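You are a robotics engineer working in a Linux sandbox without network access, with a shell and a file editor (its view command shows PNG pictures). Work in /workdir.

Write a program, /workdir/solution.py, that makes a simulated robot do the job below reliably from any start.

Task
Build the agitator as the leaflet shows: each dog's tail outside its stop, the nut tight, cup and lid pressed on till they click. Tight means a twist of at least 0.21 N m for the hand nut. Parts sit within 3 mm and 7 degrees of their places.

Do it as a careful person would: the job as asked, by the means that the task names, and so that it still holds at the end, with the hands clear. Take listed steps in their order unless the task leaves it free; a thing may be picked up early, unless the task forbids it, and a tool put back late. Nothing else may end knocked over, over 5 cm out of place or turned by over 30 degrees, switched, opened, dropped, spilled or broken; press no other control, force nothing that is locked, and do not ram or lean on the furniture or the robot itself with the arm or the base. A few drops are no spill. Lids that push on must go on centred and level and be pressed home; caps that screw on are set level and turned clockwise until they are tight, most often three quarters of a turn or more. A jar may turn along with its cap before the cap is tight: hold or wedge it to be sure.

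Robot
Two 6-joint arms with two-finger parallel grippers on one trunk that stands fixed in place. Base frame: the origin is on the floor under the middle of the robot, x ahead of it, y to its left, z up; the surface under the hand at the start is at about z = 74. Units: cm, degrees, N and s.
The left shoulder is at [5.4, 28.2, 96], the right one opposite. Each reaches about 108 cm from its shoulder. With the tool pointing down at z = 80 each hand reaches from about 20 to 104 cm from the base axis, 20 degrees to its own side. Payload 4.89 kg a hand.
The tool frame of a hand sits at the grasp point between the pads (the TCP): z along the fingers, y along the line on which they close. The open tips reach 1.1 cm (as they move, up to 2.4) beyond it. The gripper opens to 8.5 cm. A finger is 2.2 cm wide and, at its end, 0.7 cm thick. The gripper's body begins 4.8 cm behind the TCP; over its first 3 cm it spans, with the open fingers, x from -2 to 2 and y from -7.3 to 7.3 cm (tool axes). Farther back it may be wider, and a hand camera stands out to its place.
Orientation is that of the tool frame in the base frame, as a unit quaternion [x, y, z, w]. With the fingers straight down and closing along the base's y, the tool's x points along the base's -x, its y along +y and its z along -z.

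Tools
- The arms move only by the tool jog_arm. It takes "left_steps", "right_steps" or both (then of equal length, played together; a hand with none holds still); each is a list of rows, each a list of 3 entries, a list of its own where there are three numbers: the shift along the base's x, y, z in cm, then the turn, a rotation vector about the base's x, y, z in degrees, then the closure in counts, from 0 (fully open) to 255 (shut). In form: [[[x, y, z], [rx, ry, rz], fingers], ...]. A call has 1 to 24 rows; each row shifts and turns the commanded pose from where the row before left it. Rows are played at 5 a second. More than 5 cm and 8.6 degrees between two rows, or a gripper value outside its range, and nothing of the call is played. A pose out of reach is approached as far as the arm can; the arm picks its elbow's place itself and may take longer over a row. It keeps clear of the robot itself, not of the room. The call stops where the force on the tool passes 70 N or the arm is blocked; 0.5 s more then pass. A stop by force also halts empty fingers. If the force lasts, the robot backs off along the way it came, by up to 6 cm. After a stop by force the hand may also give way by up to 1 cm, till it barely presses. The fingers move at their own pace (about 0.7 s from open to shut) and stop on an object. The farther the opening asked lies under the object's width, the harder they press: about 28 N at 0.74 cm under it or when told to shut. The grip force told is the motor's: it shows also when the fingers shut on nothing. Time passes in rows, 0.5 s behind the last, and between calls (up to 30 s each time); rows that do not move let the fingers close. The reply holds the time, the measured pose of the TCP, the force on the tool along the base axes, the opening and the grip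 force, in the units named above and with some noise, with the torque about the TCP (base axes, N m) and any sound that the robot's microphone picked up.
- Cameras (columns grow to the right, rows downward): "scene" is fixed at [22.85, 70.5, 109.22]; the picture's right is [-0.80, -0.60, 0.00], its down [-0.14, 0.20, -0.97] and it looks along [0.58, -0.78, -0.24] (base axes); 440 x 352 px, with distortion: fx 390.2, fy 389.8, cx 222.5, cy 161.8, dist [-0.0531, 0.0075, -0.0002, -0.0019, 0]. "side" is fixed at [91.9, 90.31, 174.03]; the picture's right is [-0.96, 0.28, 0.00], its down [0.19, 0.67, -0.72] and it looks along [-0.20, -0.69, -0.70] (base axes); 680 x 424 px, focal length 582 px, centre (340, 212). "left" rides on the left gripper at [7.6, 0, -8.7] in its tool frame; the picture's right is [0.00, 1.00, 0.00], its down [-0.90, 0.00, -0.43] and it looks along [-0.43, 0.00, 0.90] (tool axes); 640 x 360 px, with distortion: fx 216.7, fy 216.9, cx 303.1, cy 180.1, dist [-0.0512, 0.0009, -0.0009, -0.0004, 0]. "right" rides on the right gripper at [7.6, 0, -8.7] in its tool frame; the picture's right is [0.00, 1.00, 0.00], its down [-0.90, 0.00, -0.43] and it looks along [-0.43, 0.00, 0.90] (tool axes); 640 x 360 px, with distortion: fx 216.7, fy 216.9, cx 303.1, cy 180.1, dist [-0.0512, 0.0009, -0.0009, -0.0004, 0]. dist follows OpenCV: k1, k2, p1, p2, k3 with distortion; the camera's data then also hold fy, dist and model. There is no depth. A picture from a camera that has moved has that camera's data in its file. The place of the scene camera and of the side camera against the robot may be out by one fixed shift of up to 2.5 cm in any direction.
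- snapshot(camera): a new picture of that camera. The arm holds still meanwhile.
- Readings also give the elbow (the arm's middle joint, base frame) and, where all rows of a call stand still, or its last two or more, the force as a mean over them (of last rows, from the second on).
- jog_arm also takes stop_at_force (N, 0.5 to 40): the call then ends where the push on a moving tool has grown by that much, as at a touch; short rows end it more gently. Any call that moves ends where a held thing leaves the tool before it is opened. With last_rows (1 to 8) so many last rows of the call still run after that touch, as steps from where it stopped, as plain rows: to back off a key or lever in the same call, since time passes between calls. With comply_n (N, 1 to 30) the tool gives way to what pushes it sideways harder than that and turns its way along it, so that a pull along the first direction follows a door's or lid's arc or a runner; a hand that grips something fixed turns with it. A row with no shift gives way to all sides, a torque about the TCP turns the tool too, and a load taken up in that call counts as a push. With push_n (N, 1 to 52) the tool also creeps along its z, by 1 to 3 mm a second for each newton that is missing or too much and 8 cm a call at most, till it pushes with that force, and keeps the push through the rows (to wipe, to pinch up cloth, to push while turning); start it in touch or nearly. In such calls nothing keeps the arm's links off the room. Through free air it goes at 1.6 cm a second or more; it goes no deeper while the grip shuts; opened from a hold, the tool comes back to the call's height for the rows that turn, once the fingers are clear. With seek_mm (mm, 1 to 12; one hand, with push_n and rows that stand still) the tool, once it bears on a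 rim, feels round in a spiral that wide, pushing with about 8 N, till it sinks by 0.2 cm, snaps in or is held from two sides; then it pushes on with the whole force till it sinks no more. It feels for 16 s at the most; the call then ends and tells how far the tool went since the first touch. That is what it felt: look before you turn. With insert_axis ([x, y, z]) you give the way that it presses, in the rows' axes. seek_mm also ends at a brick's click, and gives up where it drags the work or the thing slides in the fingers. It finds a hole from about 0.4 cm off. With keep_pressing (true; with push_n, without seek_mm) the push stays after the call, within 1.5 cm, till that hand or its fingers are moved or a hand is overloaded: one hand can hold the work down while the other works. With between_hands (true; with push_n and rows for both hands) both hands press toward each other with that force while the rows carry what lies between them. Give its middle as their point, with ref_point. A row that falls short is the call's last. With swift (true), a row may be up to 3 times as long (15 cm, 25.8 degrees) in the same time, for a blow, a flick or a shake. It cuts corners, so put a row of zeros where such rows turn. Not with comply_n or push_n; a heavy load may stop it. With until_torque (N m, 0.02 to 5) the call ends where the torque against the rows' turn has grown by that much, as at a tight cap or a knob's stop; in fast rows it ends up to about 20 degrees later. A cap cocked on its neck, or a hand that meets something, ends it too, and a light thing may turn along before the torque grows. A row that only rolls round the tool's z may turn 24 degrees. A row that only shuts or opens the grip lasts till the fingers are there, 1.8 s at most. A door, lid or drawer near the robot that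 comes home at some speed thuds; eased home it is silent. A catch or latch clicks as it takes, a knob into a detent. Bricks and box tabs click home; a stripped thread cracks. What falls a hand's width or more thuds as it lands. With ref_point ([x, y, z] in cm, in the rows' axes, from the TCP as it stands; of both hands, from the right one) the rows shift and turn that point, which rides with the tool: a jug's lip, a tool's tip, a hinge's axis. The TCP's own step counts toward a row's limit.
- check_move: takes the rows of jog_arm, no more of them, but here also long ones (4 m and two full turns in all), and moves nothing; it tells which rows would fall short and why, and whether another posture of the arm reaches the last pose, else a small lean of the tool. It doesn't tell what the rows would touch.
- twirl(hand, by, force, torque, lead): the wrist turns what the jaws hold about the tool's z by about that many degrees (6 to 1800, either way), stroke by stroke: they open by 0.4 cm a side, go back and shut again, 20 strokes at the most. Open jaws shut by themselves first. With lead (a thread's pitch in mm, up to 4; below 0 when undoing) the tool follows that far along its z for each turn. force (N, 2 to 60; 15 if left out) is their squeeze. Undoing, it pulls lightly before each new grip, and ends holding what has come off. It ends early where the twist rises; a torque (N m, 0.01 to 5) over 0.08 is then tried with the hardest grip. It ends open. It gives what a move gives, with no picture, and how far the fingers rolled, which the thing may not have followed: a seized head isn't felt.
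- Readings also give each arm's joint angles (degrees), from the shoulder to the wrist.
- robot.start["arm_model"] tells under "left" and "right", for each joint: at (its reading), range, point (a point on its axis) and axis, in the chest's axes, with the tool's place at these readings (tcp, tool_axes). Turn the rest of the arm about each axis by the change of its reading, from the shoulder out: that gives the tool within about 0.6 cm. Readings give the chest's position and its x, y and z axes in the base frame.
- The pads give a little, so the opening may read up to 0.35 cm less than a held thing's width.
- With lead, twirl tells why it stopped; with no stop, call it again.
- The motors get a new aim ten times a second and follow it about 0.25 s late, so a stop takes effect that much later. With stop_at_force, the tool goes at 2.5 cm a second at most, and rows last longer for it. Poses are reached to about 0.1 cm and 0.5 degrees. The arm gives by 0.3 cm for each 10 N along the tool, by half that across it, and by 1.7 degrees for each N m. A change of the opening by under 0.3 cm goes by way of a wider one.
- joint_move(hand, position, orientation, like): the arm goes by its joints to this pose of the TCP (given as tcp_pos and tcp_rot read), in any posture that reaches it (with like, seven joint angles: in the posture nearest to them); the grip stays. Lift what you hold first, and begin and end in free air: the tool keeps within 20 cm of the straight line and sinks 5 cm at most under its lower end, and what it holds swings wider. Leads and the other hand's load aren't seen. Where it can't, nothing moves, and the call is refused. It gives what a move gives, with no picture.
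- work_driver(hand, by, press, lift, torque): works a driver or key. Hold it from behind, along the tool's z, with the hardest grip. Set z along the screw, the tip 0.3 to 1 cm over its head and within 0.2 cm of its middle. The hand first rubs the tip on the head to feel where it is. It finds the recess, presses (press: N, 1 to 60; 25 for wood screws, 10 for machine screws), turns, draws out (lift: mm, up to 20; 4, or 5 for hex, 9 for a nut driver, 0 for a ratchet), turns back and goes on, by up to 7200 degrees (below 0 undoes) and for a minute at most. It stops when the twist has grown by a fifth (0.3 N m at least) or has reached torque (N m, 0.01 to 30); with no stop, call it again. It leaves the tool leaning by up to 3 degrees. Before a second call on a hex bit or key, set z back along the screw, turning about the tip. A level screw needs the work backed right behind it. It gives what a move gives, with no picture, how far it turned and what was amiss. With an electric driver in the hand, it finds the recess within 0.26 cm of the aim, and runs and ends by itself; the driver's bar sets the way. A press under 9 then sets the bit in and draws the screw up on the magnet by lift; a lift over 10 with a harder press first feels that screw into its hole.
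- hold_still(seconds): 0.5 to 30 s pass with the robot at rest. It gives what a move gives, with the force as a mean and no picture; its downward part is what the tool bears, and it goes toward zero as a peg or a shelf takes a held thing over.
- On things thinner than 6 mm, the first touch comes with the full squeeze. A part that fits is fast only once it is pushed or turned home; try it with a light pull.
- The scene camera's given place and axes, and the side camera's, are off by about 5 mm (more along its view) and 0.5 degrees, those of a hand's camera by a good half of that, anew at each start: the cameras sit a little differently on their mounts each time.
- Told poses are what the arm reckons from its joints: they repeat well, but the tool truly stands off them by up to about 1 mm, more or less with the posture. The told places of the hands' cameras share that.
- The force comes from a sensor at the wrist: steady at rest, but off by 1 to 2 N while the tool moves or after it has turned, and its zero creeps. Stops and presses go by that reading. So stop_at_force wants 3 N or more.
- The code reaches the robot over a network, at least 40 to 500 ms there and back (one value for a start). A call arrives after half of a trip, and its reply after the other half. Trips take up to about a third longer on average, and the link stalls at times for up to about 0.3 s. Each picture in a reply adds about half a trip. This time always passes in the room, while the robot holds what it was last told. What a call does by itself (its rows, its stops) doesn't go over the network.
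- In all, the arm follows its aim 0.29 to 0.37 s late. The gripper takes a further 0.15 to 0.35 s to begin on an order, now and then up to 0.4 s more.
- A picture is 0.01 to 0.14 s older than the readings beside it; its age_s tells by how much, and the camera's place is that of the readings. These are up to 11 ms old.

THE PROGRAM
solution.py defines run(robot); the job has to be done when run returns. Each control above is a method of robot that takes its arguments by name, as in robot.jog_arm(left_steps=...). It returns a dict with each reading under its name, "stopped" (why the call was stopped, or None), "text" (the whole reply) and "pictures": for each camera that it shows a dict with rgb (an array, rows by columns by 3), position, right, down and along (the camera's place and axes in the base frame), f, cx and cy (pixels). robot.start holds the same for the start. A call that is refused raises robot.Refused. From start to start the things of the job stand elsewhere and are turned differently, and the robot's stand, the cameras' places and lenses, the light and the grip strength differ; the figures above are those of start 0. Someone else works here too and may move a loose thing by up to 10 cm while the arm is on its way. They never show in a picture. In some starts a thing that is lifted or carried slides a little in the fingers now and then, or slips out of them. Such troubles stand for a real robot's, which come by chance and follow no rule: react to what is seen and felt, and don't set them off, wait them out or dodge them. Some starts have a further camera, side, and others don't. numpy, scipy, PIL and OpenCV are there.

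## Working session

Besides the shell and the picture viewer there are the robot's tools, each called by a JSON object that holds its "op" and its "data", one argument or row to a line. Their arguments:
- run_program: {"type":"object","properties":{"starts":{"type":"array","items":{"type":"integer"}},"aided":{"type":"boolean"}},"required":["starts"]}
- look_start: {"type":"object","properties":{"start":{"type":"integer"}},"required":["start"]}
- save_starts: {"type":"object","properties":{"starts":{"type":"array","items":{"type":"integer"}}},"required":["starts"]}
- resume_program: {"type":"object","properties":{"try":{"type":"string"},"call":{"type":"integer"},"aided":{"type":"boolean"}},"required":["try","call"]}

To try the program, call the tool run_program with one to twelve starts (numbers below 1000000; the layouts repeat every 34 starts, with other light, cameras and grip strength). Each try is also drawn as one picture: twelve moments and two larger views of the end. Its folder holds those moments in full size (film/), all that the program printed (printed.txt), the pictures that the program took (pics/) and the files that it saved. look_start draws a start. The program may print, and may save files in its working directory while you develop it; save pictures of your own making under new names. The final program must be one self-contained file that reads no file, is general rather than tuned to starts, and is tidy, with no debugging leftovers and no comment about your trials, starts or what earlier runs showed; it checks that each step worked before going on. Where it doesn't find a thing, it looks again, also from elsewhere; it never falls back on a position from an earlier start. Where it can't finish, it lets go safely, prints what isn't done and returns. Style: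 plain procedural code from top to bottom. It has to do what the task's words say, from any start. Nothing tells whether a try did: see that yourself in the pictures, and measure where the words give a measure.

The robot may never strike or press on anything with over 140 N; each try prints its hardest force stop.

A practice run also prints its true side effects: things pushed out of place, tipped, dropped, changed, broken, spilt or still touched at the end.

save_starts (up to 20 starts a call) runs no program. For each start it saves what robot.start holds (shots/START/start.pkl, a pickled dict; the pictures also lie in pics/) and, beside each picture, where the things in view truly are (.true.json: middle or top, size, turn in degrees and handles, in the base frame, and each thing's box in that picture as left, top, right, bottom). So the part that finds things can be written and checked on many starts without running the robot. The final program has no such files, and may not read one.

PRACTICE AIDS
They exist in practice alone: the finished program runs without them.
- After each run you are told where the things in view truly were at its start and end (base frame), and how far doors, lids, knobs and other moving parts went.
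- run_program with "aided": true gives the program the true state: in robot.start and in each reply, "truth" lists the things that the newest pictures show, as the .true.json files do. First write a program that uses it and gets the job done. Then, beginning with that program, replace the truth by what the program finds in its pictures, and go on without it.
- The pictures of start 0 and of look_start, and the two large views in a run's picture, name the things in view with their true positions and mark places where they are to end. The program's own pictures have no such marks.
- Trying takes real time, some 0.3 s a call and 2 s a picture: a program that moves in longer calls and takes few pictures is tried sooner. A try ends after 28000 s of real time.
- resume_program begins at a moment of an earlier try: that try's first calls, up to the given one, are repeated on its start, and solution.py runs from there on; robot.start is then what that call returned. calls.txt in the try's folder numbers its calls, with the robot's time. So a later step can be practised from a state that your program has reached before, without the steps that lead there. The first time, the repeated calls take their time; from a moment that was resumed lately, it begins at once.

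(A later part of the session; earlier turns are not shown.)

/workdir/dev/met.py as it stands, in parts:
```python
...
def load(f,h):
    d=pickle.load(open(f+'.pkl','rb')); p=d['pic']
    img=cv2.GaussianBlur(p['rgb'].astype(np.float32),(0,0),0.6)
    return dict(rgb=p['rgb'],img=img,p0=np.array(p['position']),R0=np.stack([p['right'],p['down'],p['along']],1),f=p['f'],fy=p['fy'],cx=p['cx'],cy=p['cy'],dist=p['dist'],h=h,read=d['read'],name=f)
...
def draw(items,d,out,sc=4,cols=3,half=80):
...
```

View /workdir/m.png

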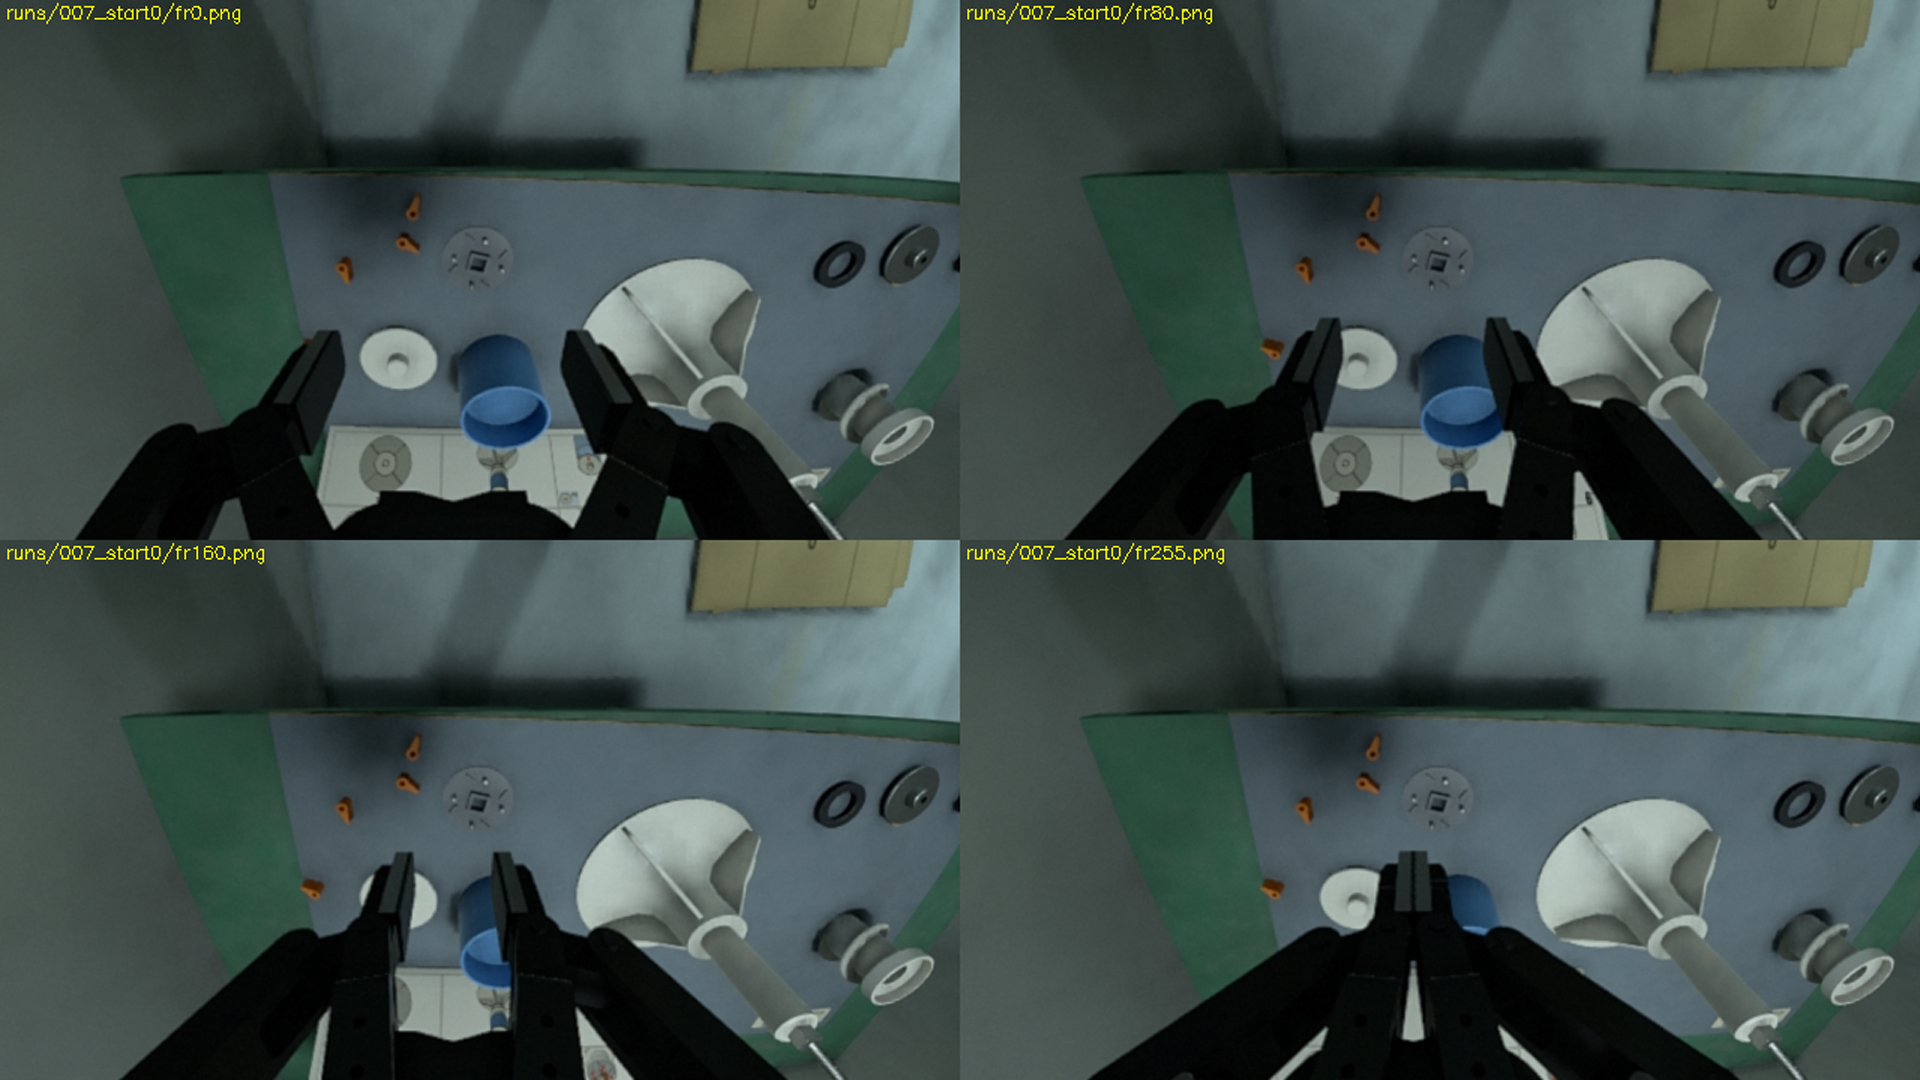

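```bash
cd /workdir && mkdir -p src && cat > src/a_model.py <<'EOF'
"""Builds the agitator: ring, auger, cam, four dogs, disc, nut, cup and lid."""
import cv2
import numpy as np
from scipy.spatial.transform import Rotation

UP = np.array([0.0, 0.0, 1.0])
FLIP = np.diag([-1.0, 1.0, -1.0])
HANDS = ("left", "right")
state = {}


class Trouble(Exception):
    """A step did not work."""


# ---------------------------------------------------------------- geometry

def turn(vector):
    return Rotation.from_rotvec(vector, degrees=True).as_matrix()


def turn_z(angle):
    c, s = np.cos(np.radians(angle)), np.sin(np.radians(angle))
    return np.array([[c, -s, 0.0], [s, c, 0.0], [0.0, 0.0, 1.0]])


def turn_vector(matrix):
    return Rotation.from_matrix(matrix).as_rotvec(degrees=True)


def wrap(angle, period=360.0):
    return (angle + period / 2) % period - period / 2


def bearing(vector):
    return float(np.degrees(np.arctan2(vector[1], vector[0])))


def flat_distance(a, b):
    return float(np.hypot(a[0] - b[0], a[1] - b[1]))


def yaw_of(matrix):
    return bearing([matrix[0, 0] + matrix[1, 1], matrix[1, 0] - matrix[0, 1]])


def tilt_of(matrix):
    return float(np.degrees(np.arccos(min(1.0, matrix[2, 2]))))


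def tool_rotation(heading, lean):
    """Fingers down, their tips leaning towards the heading; the camera is then behind them."""
    return turn_z(heading) @ turn([0.0, -lean, 0.0]) @ FLIP


# ---------------------------------------------------------------- shapes (cm)

def circle(radius, x=0.0, y=0.0, start=0.0, end=360.0):
    """Points of an outline and their outward normals; a radius below 0 makes a hole."""
    count = int(np.clip(abs(radius) * 20, 10, 72))
    angles = np.radians(np.linspace(start, end, count, endpoint=False))
    normals = np.stack([np.cos(angles), np.sin(angles)], 1)
    return np.array([x, y]) + abs(radius) * normals, np.sign(radius) * normals


def polyline(corners, spacing=0.25):
    points, normals = [], []
    for a, b in zip(np.array(corners[:-1]), np.array(corners[1:])):
        length = np.linalg.norm(b - a)
        count = int(length / spacing) + 2
        points.append(np.linspace(a, b, count))
        normals.append(np.tile([(b - a)[1] / length, -(b - a)[0] / length], (count, 1)))
    return np.vstack(points), np.vstack(normals)


def square(half):
    corners = [(half, half), (-half, half), (-half, -half), (half, -half), (half, half)]
    return polyline(corners if half > 0 else corners[::-1])


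def quarters(points):
    return [np.array(points) @ turn_z(90 * k).T for k in range(4)]


PIN_RADIUS, PIN_TOP, PLATE_TOP, DOG_HEIGHT, TAIL_ANGLE = 2.6, 1.55, 0.4, 1.8, 67.0
PINS = quarters([PIN_RADIUS, 0.0, 0.0])
HEAD = circle(0.6, start=48, end=325)
TAIL = polyline([(0.45, -0.42), (1.78, -0.155), (1.78, 0.155), (0.45, 0.42)], 0.2)
FINS = [line @ turn_z(45).T for side in (-0.25, 0.25)
        for ends in ([(3.4, side, 8.53), (5.8, side, 6.29)], [(6.3, side, 5.87), (10.2, side, 2.93)])
        for line in quarters(ends)]

# walls: (outline, top, bottom or None); lines: straight edges;
# solids: upright tubes (x, y, inner radius, outer radius, bottom, top)
SHAPES = {
    "base": dict(
        walls=[(circle(11.18), 0.45, None), (circle(3.0), 9.6, None), (circle(1.69), 18.85, 9.6),
               (square(0.68), 20.2, 19.1), (circle(0.385), 23.65, 20.25)],
        lines=FINS,
        solids=[(0, 0, 0, 11.18, 0, 0.45), (0, 0, 0, 3.0, 0, 9.6), (0, 0, 0, 1.69, 9.6, 18.85),
                (0, 0, 0, 0.68, 18.85, 20.2), (0, 0, 0, 0.385, 20.2, 23.8)]),
    "ring": dict(
        walls=[(circle(2.88), 0.85, 0.0), (circle(-1.81), 0.85, 0.0)],
        solids=[(0, 0, 1.81, 2.88, 0, 0.85)]),
    "auger": dict(
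        walls=[(circle(4.38), 9.65, 8.0), (circle(-4.0), 9.65, 8.5), (circle(-1.73), 8.5, None)],
        solids=[(0, 0, 4.0, 4.38, 8.5, 9.65), (0, 0, 1.73, 4.38, 8.0, 8.5), (0, 0, 1.73, 3.5, 0, 8.0)]),
    "cam": dict(
        walls=[(circle(3.79), PLATE_TOP, 0.0), (square(1.045), 1.4, PLATE_TOP), (square(-0.74), 1.4, None)]
        + [(circle(0.19, x, y), PIN_TOP, PLATE_TOP) for x, y, _ in PINS],
        solids=[(0, 0, 0, 3.79, 0, PLATE_TOP), (0, 0, 0, 1.045, PLATE_TOP, 1.4)]
        + [(x, y, 0, 0.19, PLATE_TOP, PIN_TOP) for x, y, _ in PINS]),
    "dog": dict(
        walls=[((np.vstack([HEAD[0], TAIL[0]]), np.vstack([HEAD[1], TAIL[1]])), DOG_HEIGHT, 0.0),
               (circle(-0.245), DOG_HEIGHT, None)],
        solids=[(x, 0, 0, r, 0, DOG_HEIGHT) for x, r in ((0, 0.6), (0.7, 0.36), (1.2, 0.26), (1.6, 0.18))]),
    "disc": dict(
        walls=[(circle(3.69), 1.0, None), (circle(1.25), 2.15, 1.0), (circle(-0.41), 2.18, None)],
        solids=[(0, 0, 0, 3.69, 0.7, 1.0), (0, 0, 0, 1.25, 1.0, 2.15)]),
    "nut": dict(
        walls=[(circle(1.39), 1.5, 0.0), (circle(-0.4), 1.5, None)],
        solids=[(0, 0, 0, 1.39, 0, 1.5)]),
    "cup": dict(
        walls=[(circle(4.73), 8.45, 0.0), (circle(-4.41), 8.45, 5.4)],
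        solids=[(0, 0, 4.41, 4.73, 0, 8.45), (0, 0, 0, 4.73, 5.0, 5.4)]),
    "lid": dict(
        walls=[(circle(4.745), 0.88, None), (circle(1.3), 2.3, 0.88)],
        solids=[(0, 0, 0, 4.745, 0.5, 0.88), (0, 0, 0, 1.3, 0.88, 2.3)]),
    "leaflet": dict(
        walls=[], solids=[],
        lines=[np.array(ends) for ends in ([(0, -21, 0), (0, 21, 0)], [(0, -21, 0), (9.65, -21, 26.5)],
                                           [(0, 21, 0), (9.65, 21, 26.5)])]),
}


def new_thing(kind, position, yaw=0.0):
    """A thing's position is the middle of its underside; a dog's x axis runs along its tail."""
    return dict(kind=kind, pos=np.array(position, float), rot=turn_z(yaw), place="table")


def fingertip(width):
    """How far the fingertips stand beyond the TCP at this opening."""
    return float(np.sqrt(33.05 - (width / 2 - 0.57) ** 2) - 3.29)


def gripper_pieces(width):
    """Convex pieces of the gripper: a polygon in the tool's y and z, and a half width along x."""
    a, t = width / 2, fingertip(width)
    knee_y, knee_z = 5.55 + 0.08 * width, -6.3 - 0.28 * width
    side = [([(a, t), (a + 0.75, t), (a + 0.75, t - 3.75), (a, t - 3.75)], 1.1),
            ([(a + 0.7, t - 1.9), (a + 1.2, t - 2.1), (a + 3.2, t - 4.9), (a + 2.6, t - 5.7),
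              (a + 0.1, t - 4.9), (a + 0.1, t - 3.75)], 1.35),
            ([(a + 0.1, t - 4.1), (a + 1.5, t - 4.1), (2.2, -7.7), (0.6, -7.7)], 1.95),
            ([(a + 3.2, t - 4.9), (a + 1.5, t - 5.0), (knee_y - 1.5, knee_z), (knee_y + 0.7, knee_z)], 1.0)]
    pieces = [(np.array(corners) * [sign, 1], half) for corners, half in side for sign in (1, -1)]
    return pieces + [(np.array([(-3.0, -6.3), (3.0, -6.3), (3.6, -9.0), (-3.6, -9.0)]), 1.6)]
EOF
cat > src/b_vision.py <<'EOF'


# ---------------------------------------------------------------- pictures

def make_view(reply, hand):
    picture = reply["pictures"][hand]
    image = cv2.GaussianBlur(picture["rgb"].astype(np.float32), (0, 0), 0.7)
    gx, gy = (cv2.Sobel(image, -1, *order, scale=0.125) for order in ((1, 0), (0, 1)))
    power = (gx * gx + gy * gy).sum(2)
    noise = float(np.median(power)) + 0.05
    grain = np.dstack([(gx * gx - gy * gy).sum(2), 2 * (gx * gy).sum(2)]) / (power + 8 * noise)[..., None]
    view = dict(hand=hand, image=image, grain=grain, noise=np.sqrt(noise), lens=picture,
                pos=np.array(picture["position"], float),
                rot=np.array([picture["right"], picture["down"], picture["along"]], float).T,
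                tool=tool_pose(hand, reply), width=reply[hand + "_gripper_width"])
    view["free"] = finger_mask(view)
    return view


def camera_pose(view):
    error = state["camera_error"][view["hand"]]
    return view["pos"] + view["rot"] @ error[:3], view["rot"] @ turn(error[3:])


def to_pixels(view, local):
    lens = view["lens"]
    depth = np.maximum(local[..., 2], 0.5)
    x, y = np.clip(local[..., 0] / depth, -2.3, 2.3), np.clip(local[..., 1] / depth, -1.4, 1.4)
    k1, k2, p1, p2, k3 = lens.get("dist", [0] * 5)
    r = x * x + y * y
    scale = 1 + r * (k1 + r * (k2 + r * k3))
    return np.stack([lens["f"] * (x * scale + 2 * p1 * x * y + p2 * (r + 2 * x * x)) + lens["cx"],
                     lens.get("fy", lens["f"]) * (y * scale + p1 * (r + 2 * y * y) + 2 * p2 * x * y) + lens["cy"]], -1)


def project(view, points):
    position, rotation = camera_pose(view)
    return to_pixels(view, (points - position) @ rotation)


def sample(image, pixels, method=cv2.INTER_LINEAR):
    return cv2.remap(image, pixels.astype(np.float32), None, method)


def finger_mask(view):
    """1 where the picture shows the room, 0 on the gripper and at the border."""
    position, rotation = view["tool"]
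    free = np.zeros(view["image"].shape[:2], np.uint8)
    free[1:-1, 1:-1] = 1
    for corners, half in gripper_pieces(view["width"]):
        points = np.array([(x, y, z) for x in (-half, half) for y, z in corners])
        pixels = project(view, position + points @ rotation.T)
        cv2.fillConvexPoly(free, cv2.convexHull(np.round(pixels).astype(np.int32)), 0)
    return cv2.erode(free, np.ones((7, 7), np.uint8)).astype(np.float32)


def model_edges(kind, eye):
    """Points and directions of the edges that face an eye, in the thing's own frame."""
    points, directions = [], []

    def add_line(a, b, spacing):
        count = int(np.clip(np.linalg.norm(b - a) / spacing, 2, 20))
        points.append(a + np.outer((np.arange(count) + 1) / (count + 1), b - a))
        directions.append(np.tile((b - a) / np.linalg.norm(b - a), (count, 1)))

    for (outline, normals), top, bottom in SHAPES[kind]["walls"]:
        facing = ((eye[:2] - outline) * normals).sum(1)
        along = np.stack([-normals[:, 1], normals[:, 0], 0 * facing], 1)
        rims = [(top, (facing > 0) | (eye[2] > top))] + ([] if bottom is None else [(bottom, facing > 0)])
        for height, shown in rims:
            points.append(np.insert(outline[shown], 2, height, axis=1))
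            directions.append(along[shown])
        if bottom is not None:
            for i in np.flatnonzero((facing > 0) != np.roll(facing > 0, 1)):
                spot = outline[i] + (outline[i - 1] - outline[i]) * facing[i] / (facing[i] - facing[i - 1])
                add_line(np.append(spot, bottom), np.append(spot, top), 0.3)
    for a, b in SHAPES[kind].get("lines", []):
        add_line(a, b, 0.8)
    return np.vstack(points), np.vstack(directions)


def hidden(points, eye, things):
    """Which points lie behind one of the things."""
    result = np.zeros(len(points), bool)
    for thing in things:
        start = (points - thing["pos"]) @ thing["rot"]
        ray = (eye - points) @ thing["rot"]
        rise = np.where(abs(ray[:, 2]) < 1e-6, 1e-6, ray[:, 2])
        for x, y, inner, outer, bottom, top in SHAPES[thing["kind"]]["solids"]:
            ends = np.clip([(bottom + 0.03 - start[:, 2]) / rise, (top - 0.03 - start[:, 2]) / rise], 0, 1)
            enter, leave = ends.min(0), ends.max(0)
            offset = start[:, :2] - (x, y)
            nearest = np.clip(-(offset * ray[:, :2]).sum(1) / (ray[:, :2] ** 2).sum(1).clip(1e-9), enter, leave)
            radii = [np.hypot(*(offset + s[:, None] * ray[:, :2]).T) for s in (nearest, enter, leave)]
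            result |= (leave > enter) & (radii[0] < outer - 0.04) & (np.maximum(*radii[1:]) > inner + 0.04)
    return result


def visible_edges(view, group):
    """The edges of a group of things that a view should show, in the base frame."""
    eye = camera_pose(view)[0]
    points, directions = [], []
    for thing in group:
        p, d = model_edges(thing["kind"], (eye - thing["pos"]) @ thing["rot"])
        points.append(thing["pos"] + p @ thing["rot"].T)
        directions.append(d @ thing["rot"].T)
    points, directions = np.vstack(points), np.vstack(directions)
    others = [t for t in state["things"] if t["place"] != "lost" and not any(t is g for g in group)]
    shown = sample(view["free"], project(view, points)[None])[0] > 0.9
    shown &= ~hidden(points, eye, list(group) + others)
    return points[shown], directions[shown]


def pixel_normals(view, points, directions):
    pixels = project(view, points)
    along = project(view, points + 0.02 * directions) - pixels
    along /= np.linalg.norm(along, axis=1).clip(1e-9)[:, None]
    return pixels, np.stack([-along[:, 1], along[:, 0]], 1)


def find_edges(view, pixels, normals, reach):
    """How far along each normal the best edge lies (pixels), and how clear it is (0 to 1)."""
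    steps = np.arange(-reach - 1, reach + 1.01, 0.25)
    line = pixels[:, None] + steps[None, :, None] * normals[:, None]
    along = normals[:, None, ::-1] * [1, -1]
    profile = sum(sample(view["image"], line + k * along, cv2.INTER_CUBIC) for k in (-0.9, 0, 0.9)) / 3
    slope = np.linalg.norm(profile[:, 4:] - profile[:, :-4], axis=2)
    steps = steps[3:-3]
    peaks = (slope[:, 1:-1] >= slope[:, 2:]) & (slope[:, 1:-1] >= slope[:, :-2])
    merit = np.sqrt(slope[:, 1:-1]) * peaks * np.exp(-0.5 * (steps / reach) ** 2)
    best, rows = merit.argmax(1), np.arange(len(pixels))
    before, peak, after = (slope[rows, best + k] for k in range(3))
    offsets = steps[best] + 0.25 * np.clip(0.5 * (before - after) / np.minimum(before - 2 * peak + after, -1e-6), -1, 1)
    return offsets, (merit.max(1) > 0) * peak ** 3 / (peak ** 3 + (3.5 * view["noise"]) ** 3)


def displace(group, change):
    """Shifts (cm) and turns (degrees) a group of things about its first member."""
    pivot, rotation = group[0]["pos"].copy(), turn(change[3:])
    for thing in group:
        thing["pos"] = pivot + change[:3] + rotation @ (thing["pos"] - pivot)
        thing["rot"] = rotation @ thing["rot"]


def fit(views, groups, freedom, reaches=(3, 2, 1.5, 1.5), camera_freedom=(0,) * 6):
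    """Moves the groups, and the camera on its mount, until their edges lie on those in the views.

    The freedoms are the expected errors: three in cm and three in degrees."""
    spread = np.concatenate([np.tile(freedom, len(groups)), camera_freedom]).astype(float)
    total = np.zeros(len(spread))
    for reach in reaches:
        rows, offsets, clarity = [np.zeros((0, len(spread)))], [[]], [[]]
        for view in views:
            eye, axes = camera_pose(view)
            for k, group in enumerate(groups):
                points, directions = visible_edges(view, group)
                if len(points) < 6:
                    continue
                pixels, normals = pixel_normals(view, points, directions)
                local = (points - eye) @ axes
                slope = np.stack([((to_pixels(view, local + 0.01 * axis) - pixels) * normals).sum(1) / 0.01
                                  for axis in np.eye(3)], 1)
                row = np.zeros((len(points), len(spread)))
                row[:, 6 * k:6 * k + 3] = slope @ axes.T
                row[:, 6 * k + 3:6 * k + 6] = np.radians(np.cross(points - group[0]["pos"], slope @ axes.T))
                row[:, -6:] = np.hstack([-slope, np.radians(np.cross(slope, local))])
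                offset, clear = find_edges(view, pixels, normals, reach)
                rows.append(row * spread)
                offsets.append(offset)
                clarity.append(clear)
        rows, offsets, clarity = np.vstack(rows), np.concatenate(offsets), np.concatenate(clarity)
        step = np.zeros(len(spread))
        for _ in range(6):
            weights = clarity / (1 + ((offsets - rows @ step) / (0.3 * reach)) ** 2)
            step = np.linalg.solve(rows.T @ (rows * weights[:, None]) + np.eye(len(spread)),
                                   rows.T @ (weights * offsets) - total)
        total += step
        for k, group in enumerate(groups):
            displace(group, (step * spread)[6 * k:6 * k + 6])
        state["camera_error"][views[0]["hand"]] += (step * spread)[-6:]


def agreement(view, group):
    """The share of a group's expected edges that the view shows, and how many were expected."""
    points, directions = visible_edges(view, group)
    if len(points) < 6:
        return 0.0, 0
    offsets, clarity = find_edges(view, *pixel_normals(view, points, directions), 2.5)
    return float(np.mean(clarity * np.exp(-0.5 * (offsets / 0.7) ** 2))), len(points)


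def scan(views, group, span, spacing, turns=(0,)):
    """Tries a group at all places of a level grid, and at these turns, and leaves it at the best."""
    steps = np.arange(-round(span / spacing), round(span / spacing) + 1) * spacing
    shifts = np.array([(x, y, 0) for x in steps for y in steps])
    best, best_change = -np.inf, np.zeros(6)
    for angle in turns:
        displace(group, np.array([0, 0, 0, 0, 0, angle]))
        score, count = np.zeros(len(shifts)), 10
        for view in views:
            points, directions = visible_edges(view, group)
            if len(points):
                normals = pixel_normals(view, points, directions)[1]
                wanted = np.stack([normals[:, 0] ** 2 - normals[:, 1] ** 2, 2 * normals.prod(1)], 1)
                pixels = project(view, points + shifts[:, None])
                score += ((sample(view["grain"], pixels) * wanted).sum(2) * sample(view["free"], pixels)).sum(1)
                count += len(points)
        displace(group, np.array([0, 0, 0, 0, 0, -angle]))
        if score.max() / count > best:
            best, best_change = score.max() / count, np.append(shifts[score.argmax()], [0, 0, angle])
    displace(group, best_change)
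    return best
EOF
cat > dev/off.py <<'EOF'
# offline helpers: loads the source pieces
import sys,pickle,glob,json,os,time
def load_src(*names):
    g={}
    for n in sorted(glob.glob('/workdir/src/*.py')):
        if names and os.path.basename(n)[0] not in names: continue
        exec(compile(open(n).read(),n,'exec'),g)
    return g
EOF
cat > dev/draw.py <<'EOF'
def draw_view(view,groups,half=None,sc=3,mask=True,text=''):
    img=view['lens']['rgb'][:,:,::-1].astype(np.float32)
    us=[project(view,visible_edges(view,g)[0]) for g in groups]
    allu=np.vstack(us+[np.zeros((0,2))])
    x0,y0,w,h=0,0,640,360
    if half and len(allu):
        c=(allu.max(0)+allu.min(0))/2; x0=int(np.clip(c[0]-half,0,640-2*half)); y0=int(np.clip(c[1]-half,0,360-2*half)); w=h=2*half
    elif half: w=h=2*half
    img=img[y0:y0+h,x0:x0+w]; img=(255*np.clip(img/np.percentile(img,99.5),0,1)**.7).astype(np.uint8)
    img=cv2.resize(img,None,fx=sc,fy=sc,interpolation=cv2.INTER_CUBIC)
    if mask:
        m=cv2.resize(view['free'][y0:y0+h,x0:x0+w].astype(np.uint8),None,fx=sc,fy=sc,interpolation=cv2.INTER_NEAREST)
        cv2.drawContours(img,cv2.findContours(m,cv2.RETR_LIST,cv2.CHAIN_APPROX_SIMPLE)[0],-1,(0,160,160),1)
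    for k,u in enumerate(us):
        for a in (u-[x0,y0]+.5)*sc-.5: cv2.circle(img,(int(round(a[0])),int(round(a[1]))),1,[(0,0,255),(0,255,0),(255,0,255)][k%3],-1)
    cv2.putText(img,text,(3,14),0,0.5,(0,255,255),1)
    return img
def tile(ims,cols,out):
    ims=list(ims)
    while len(ims)%cols: ims.append(ims[0]*0)
    cv2.imwrite(out,np.vstack([np.hstack(ims[r:r+cols]) for r in range(0,len(ims),cols)]))
NAMES={'agitator base':'base','thrust ring':'ring','auger':'auger','dog cam':'cam','drive dog':'dog','retainer disc':'disc','hand nut':'nut','softener cup':'cup','cup lid':'lid','leaflet':'leaflet'}
def from_truth(t):
    k=NAMES.get(t['name'])
    if not k: return None
    p=np.array([*t['centre'][:2],t['foot_top_z'][0]]); y=t['yaw']
    if k=='dog': p=p+turn_z(y)@[-.17,-.57,0]; y+=67
    if k=='leaflet': y+=90; p=p+turn_z(y)@[-9.65,0,0]
    return new_thing(k,p,y)
EOF
cat > dev/t1.py <<'EOF'
import sys; sys.path.insert(0,'dev')
from off import *
globals().update(G:=load_src('a','b'))
exec('''def tool_pose(hand,reply): return np.array(reply[hand+"_tcp_pos"]),Rotation.from_quat(reply[hand+"_tcp_rot"]).as_matrix()''',G)
exec(open('dev/draw.py').read(),G); globals().update(G)
th={}
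for f in glob.glob('shots/0/pics/*.true.json'):
    for t in json.load(open(f))['things']: th[(t['name'],tuple(t['centre']))]=t
state['things']=[x for x in map(from_truth,th.values()) if x]
state['camera_error']={'left':np.array([.101,.187,.063,.035,-.154,-.246]),'right':np.array([0,-.289,-.332,.071,.375,.023])}
def V(f,h):
    d=pickle.load(open(f+'.pkl','rb')); r=dict(d['read']); r['pictures']={h:d['pic']}; return make_view(r,h)
ims=[]
for f,h in [('runs/007_start0/fr0','right'),('runs/007_start0/fr160','right'),('runs/007_start0/fr255','right'),('runs/006_start0/held2','right'),('runs/005_start0/aug_a','left'),('runs/006_start0/post_t','right')]:
    v=V(f,h); ims.append(draw_view(v,[[t] for t in state['things']],sc=1.5)); print(v['noise'],[(t['kind'],np.round(agreement(v,[t]),2).tolist()) for t in state['things']])
tile(ims,2,'m.png')
EOF
python dev/t1.py
```

```text
Traceback (most recent call last):
  File "/workdir/dev/t1.py", line 15, in <module>
    v=V(f,h); ims.append(draw_view(v,[[t] for t in state['things']],sc=1.5)); print(v['noise'],[(t['kind'],np.round(agreement(v,[t]),2).tolist()) for t in state['things']])
  File "/workdir/dev/t1.py", line 12, in V
    d=pickle.load(open(f+'.pkl','rb')); r=dict(d['read']); r['pictures']={h:d['pic']}; return make_view(r,h)
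                                                                                              ~~~~~~~~~^^^^^
  File "/workdir/src/b_vision.py", line 15, in make_view
    tool=tool_pose(hand, reply), width=reply[hand + "_gripper_width"])
         ~~~~~~~~~^^^^^^^^^^^^^
  File "<string>", line 1, in tool_pose
KeyError: 'right_tcp_pos'
```

View /workdir/m.png

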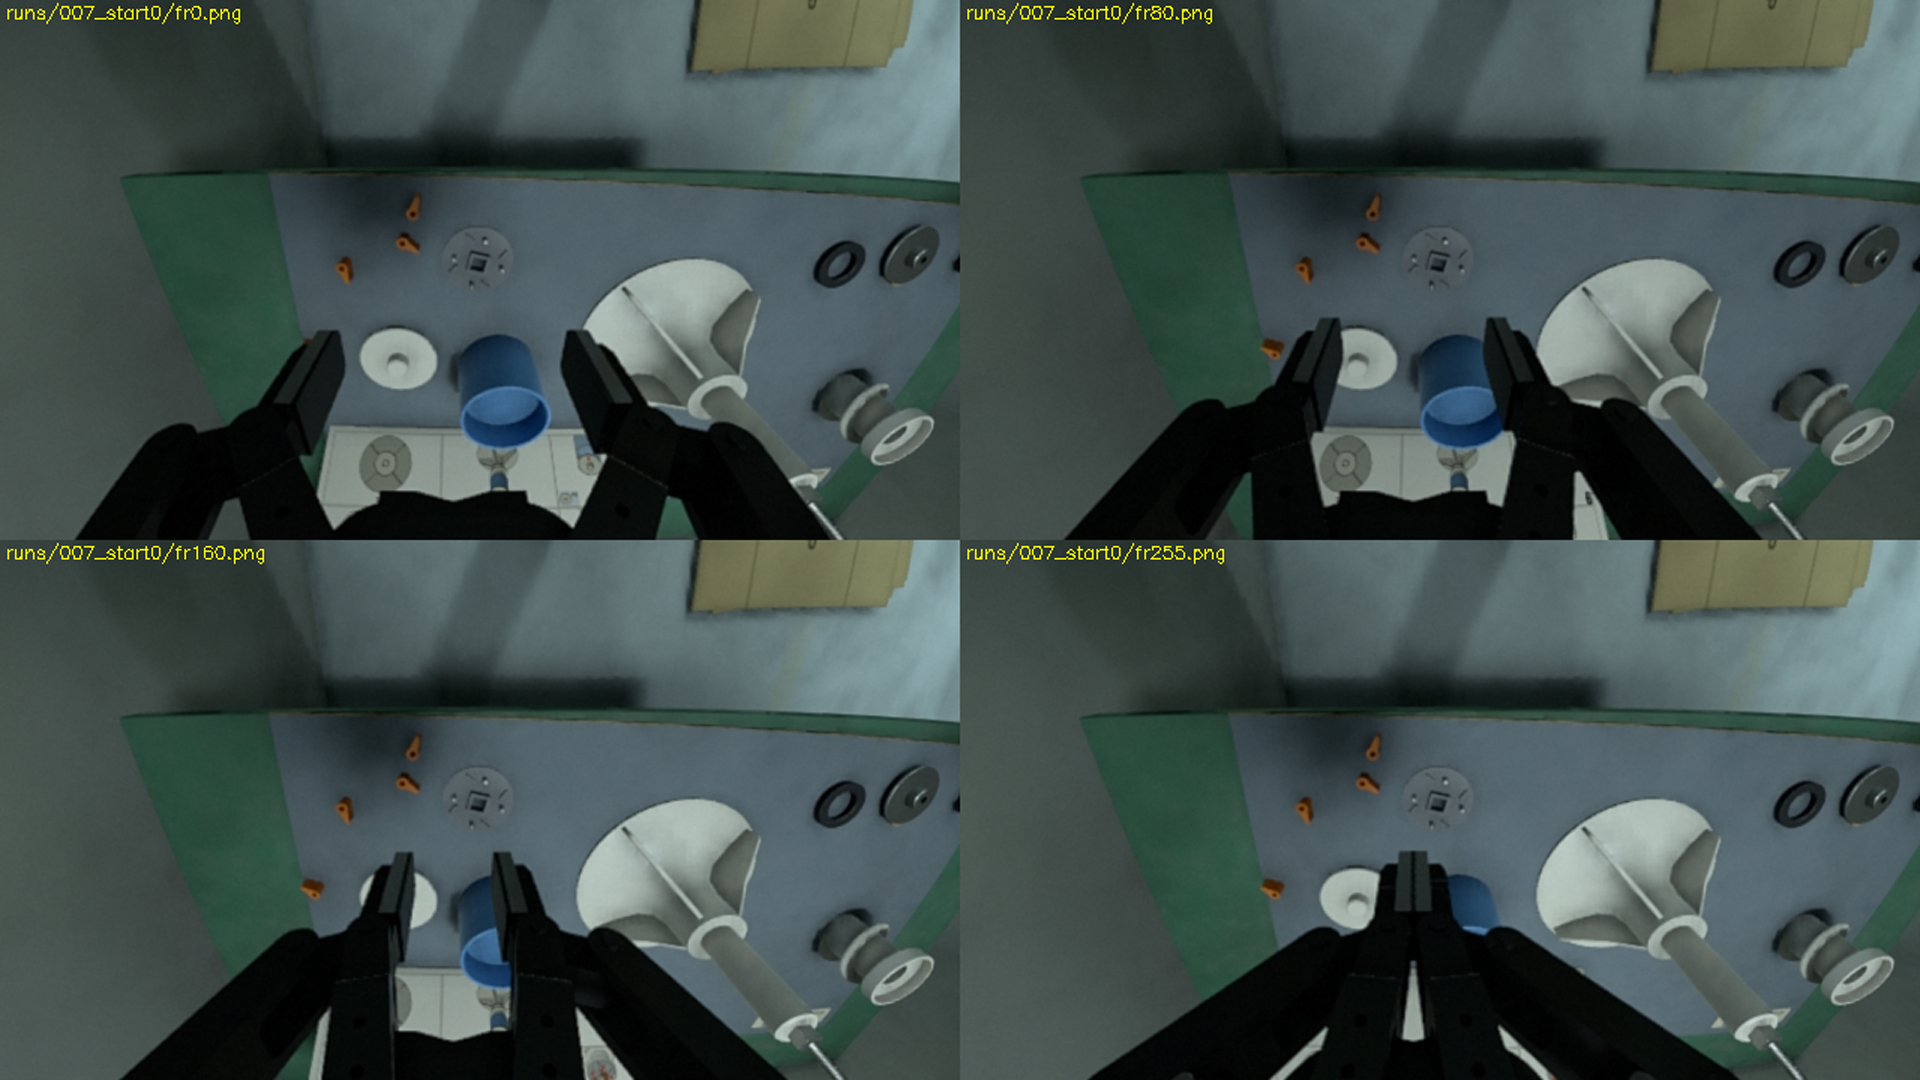

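```bash
cd /workdir && python -c "
import pickle,numpy as np
from scipy.spatial.transform import Rotation as R
d=pickle.load(open('runs/007_start0/fr0.pkl','rb')); print(d['read'].keys(), d['read']['text'][:600]); print({k:v for k,v in d['pic'].items() if k!='rgb'})
for s in (0,1,5,32):
  d=pickle.load(open(f'shots/{s}/start.pkl','rb'))
  for h in ('left','right'):
    p=d['pictures'][h]; T=np.array(d['arm_model'][h]['tool_axes']).T; C=np.array([p['right'],p['down'],p['along']]).T
    print(((np.array(p['position'])-d[h+'_tcp_pos'])@T).round(3),(T.T@C).round(4).tolist(),p['f'],p['cx'],p['cy'])
"
```

```text
dict_keys(['stopped', 'text', 'taken', 'truth']) taken
{'position': array([ 58.34, -29.98, 106.75]), 'right': array([4.1e-03, 1.0e+00, 4.0e-04]), 'down': array([ 0.9036, -0.0039,  0.4284]), 'along': array([ 0.4284, -0.0014, -0.9036]), 'f': 216.7, 'cx': 303.1, 'cy': 180.1, 'fy': 216.9, 'dist': array([-0.0512,  0.0009, -0.0009, -0.0004,  0.    ]), 'model': 'radial', 'age_s': 0.026}
[ 7.687  0.068 -8.602] [[0.0005, -0.9026, -0.4305], [1.0, 0.0003, 0.0006], [-0.0003, -0.4305, 0.9026]] 216.7 303.1 180.1
[ 7.62  -0.05  -8.658] [[0.0003, -0.9026, -0.4306], [1.0, 0.0002, 0.0006], [-0.0005, -0.4306, 0.9026]] 216.7 303.1 180.1
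[ 7.695 -0.066 -8.585] [[0.0008, -0.902, -0.4315], [1.0, 0.0013, -0.0008], [0.0012, -0.4315, 0.9021]] 216.7 303.1 180.1
[ 7.566e+00 -6.000e-03 -8.662e+00] [[0.001, -0.9022, -0.4313], [1.0, 0.0014, -0.0006], [0.0012, -0.4313, 0.9022]] 216.7 303.1 180.1
[ 7.579 -0.056 -8.6  ] [[0.0008, -0.9032, -0.4292], [1.0, 0.0005, 0.0009], [-0.0006, -0.4292, 0.9032]] 216.7 303.1 180.1
[ 7.632  0.049 -8.647] [[0.0008, -0.9032, -0.4294], [1.0, 0.0004, 0.0009], [-0.0006, -0.4293, 0.9032]] 216.7 303.1 180.1
[ 7.672 -0.114 -8.578] [[-0.0014, -0.9023, -0.4311], [1.0, -0.0011, -0.0007], [0.0002, -0.4311, 0.9023]] 216.7 303.1 180.1
[ 7.559e+00 -5.000e-03 -8.670e+00] [[-0.0013, -0.9023, -0.4311], [1.0, -0.0011, -0.0008], [0.0003, -0.4311, 0.9023]] 216.7 303.1 180.1
```

```bash
cd /workdir && python - <<'EOF'
import re
s=open('src/b_vision.py').read()
s=s.replace('''def make_view(reply, hand):
    picture = reply["pictures"][hand]
''','''def make_view(picture, hand):
''').replace('''tool=tool_pose(hand, reply), width=reply[hand + "_gripper_width"])''','''tool=tool_pose(hand), width=opening(hand))''')
open('src/b_vision.py','w').write(s)
s=open('dev/t1.py').read()
s=s.replace('''exec(\'\'\'def tool_pose(hand,reply): return np.array(reply[hand+"_tcp_pos"]),Rotation.from_quat(reply[hand+"_tcp_rot"]).as_matrix()\'\'\',G)''','''G['tool_pose']=lambda h: state['tp']; G['opening']=lambda h: state['w']''')
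s=s.replace('''def V(f,h):
    d=pickle.load(open(f+'.pkl','rb')); r=dict(d['read']); r['pictures']={h:d['pic']}; return make_view(r,h)''','''def V(f,h,w=8.52):
    p=pickle.load(open(f+'.pkl','rb'))['pic']; C=np.array([p['right'],p['down'],p['along']]).T
    T=C@np.array([[0,-.9026,-.4305],[1,0,0],[0,-.4305,.9026]]).T; state['tp']=(p['position']-T@[7.6,0,-8.66],T); state['w']=w
    return make_view(p,h)''')
s=s.replace("for f,h in [('runs/007_start0/fr0','right'),('runs/007_start0/fr160','right'),('runs/007_start0/fr255','right'),('runs/006_start0/held2','right'),('runs/005_start0/aug_a','left'),('runs/006_start0/post_t','right')]:\n    v=V(f,h)","for f,h,w in [('runs/007_start0/fr0','right',8.52),('runs/007_start0/fr160','right',3.2),('runs/007_start0/fr255','right',0),('runs/006_start0/held2','right',2.12),('runs/005_start0/aug_a','left',8.52),('runs/006_start0/post_t','right',8.52)]:\n    v=V(f,h,w)")
open('dev/t1.py','w').write(s)
EOF
python dev/t1.py
```

```text
1.1206137875848632 [('base', [0.78, 132.0]), ('ring', [0.73, 141.0]), ('auger', [0.45, 238.0]), ('cam', [0.64, 283.0]), ('dog', [0.78, 76.0]), ('dog', [0.67, 69.0]), ('dog', [0.93, 67.0]), ('dog', [0.0, 0.0]), ('disc', [0.56, 125.0]), ('nut', [0.09, 7.0]), ('cup', [0.65, 249.0]), ('lid', [0.75, 119.0])]
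1.1282075297001086 [('base', [0.73, 291.0]), ('ring', [0.72, 141.0]), ('auger', [0.45, 238.0]), ('cam', [0.64, 283.0]), ('dog', [0.79, 76.0]), ('dog', [0.68, 69.0]), ('dog', [0.92, 67.0]), ('dog', [0.7, 63.0]), ('disc', [0.56, 125.0]), ('nut', [0.07, 7.0]), ('cup', [0.66, 109.0]), ('lid', [0.93, 22.0])]
1.1182695177482713 [('base', [0.73, 319.0]), ('ring', [0.73, 141.0]), ('auger', [0.44, 238.0]), ('cam', [0.63, 283.0]), ('dog', [0.81, 76.0]), ('dog', [0.7, 69.0]), ('dog', [0.92, 67.0]), ('dog', [0.72, 70.0]), ('disc', [0.56, 125.0]), ('nut', [0.06, 7.0]), ('cup', [0.84, 11.0]), ('lid', [0.88, 22.0])]
0.9779596572894537 [('base', [0.19, 59.0]), ('ring', [0.0, 0.0]), ('auger', [0.0, 0.0]), ('cam', [0.56, 167.0]), ('dog', [0.64, 68.0]), ('dog', [0.86, 68.0]), ('dog', [0.62, 69.0]), ('dog', [0.0, 0.0]), ('disc', [0.0, 0.0]), ('nut', [0.0, 0.0]), ('cup', [0.24, 9.0]), ('lid', [0.02, 10.0])]
2.1043133624719554 [('base', [0.24, 27.0]), ('ring', [0.0, 0.0]), ('auger', [0.35, 262.0]), ('cam', [0.0, 0.0]), ('dog', [0.0, 0.0]), ('dog', [0.0, 0.0]), ('dog', [0.0, 0.0]), ('dog', [0.0, 0.0]), ('disc', [0.0, 0.0]), ('nut', [0.0, 0.0]), ('cup', [0.0, 0.0]), ('lid', [0.0, 0.0])]
1.4632948516848985 [('base', [0.63, 330.0]), ('ring', [0.78, 145.0]), ('auger', [0.77, 44.0]), ('cam', [0.0, 0.0]), ('dog', [0.0, 0.0]), ('dog', [0.0, 0.0]), ('dog', [0.0, 0.0]), ('dog', [0.0, 0.0]), ('disc', [0.58, 126.0]), ('nut', [0.52, 60.0]), ('cup', [0.63, 253.0]), ('lid', [0.25, 80.0])]
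```

View /workdir/m.png

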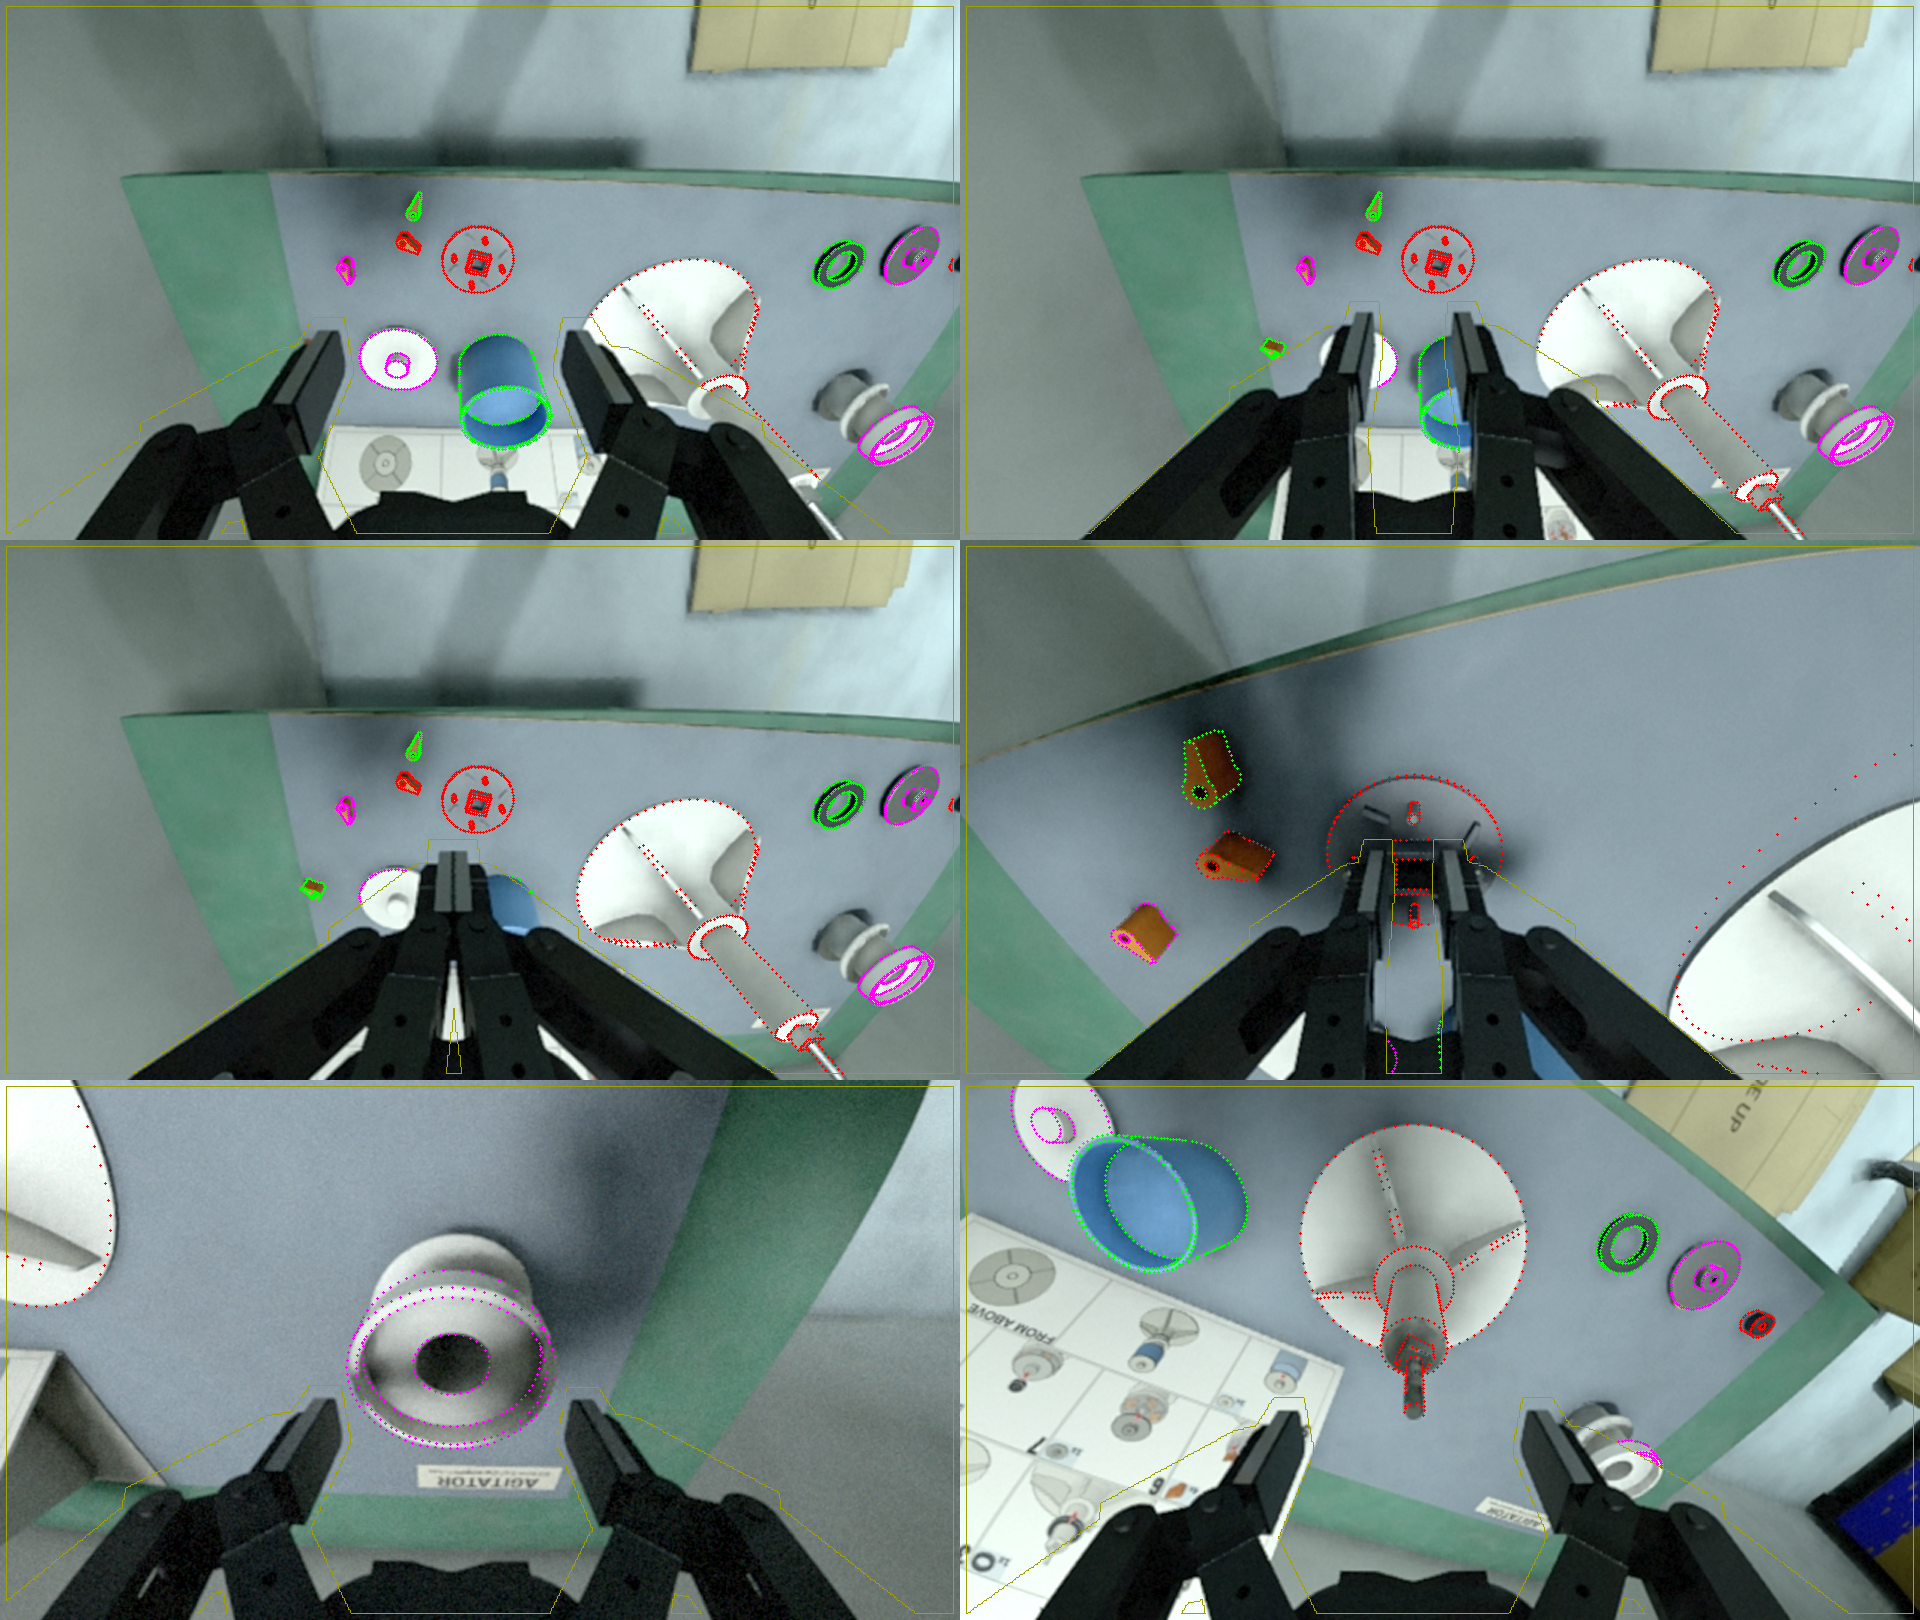

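```bash
cd /workdir && cat > dev/t2.py <<'EOF'
exec(open('dev/t1.py').read().split('ims=[]')[0])
ims=[]
for f,h,w in [('runs/007_start0/fr0','right',8.52),('runs/007_start0/fr160','right',3.2),('runs/007_start0/fr255','right',0),('runs/006_start0/held3','left',2.56)]:
    v=V(f,h,w); sc=4; x0,y0=(330 if w>8 else 280),180
    i=v['lens']['rgb'][y0:y0+180,x0:x0+240,::-1].astype(np.float32); i=(255*np.clip(i/120,0,1)**.5).astype(np.uint8); i=cv2.resize(i,None,fx=sc,fy=sc,interpolation=cv2.INTER_CUBIC)
    p,R=v['tool']
    for k,(c,half) in enumerate(gripper_pieces(w)):
        for x in(half,-half):
            u=project(v,p+np.array([(x,y,z) for y,z in c])@R.T); u=((u-[x0,y0]+.5)*sc-.5).round().astype(np.int32)
            cv2.polylines(i,[u],True,[(0,0,255),(0,255,0),(255,0,0),(0,255,255),(255,0,255)][k//2] if x>0 else (128,128,128),1)
    ims.append(i)
tile(ims,2,'m.png')
EOF
python dev/t2.py
```

```text
(no output)
```

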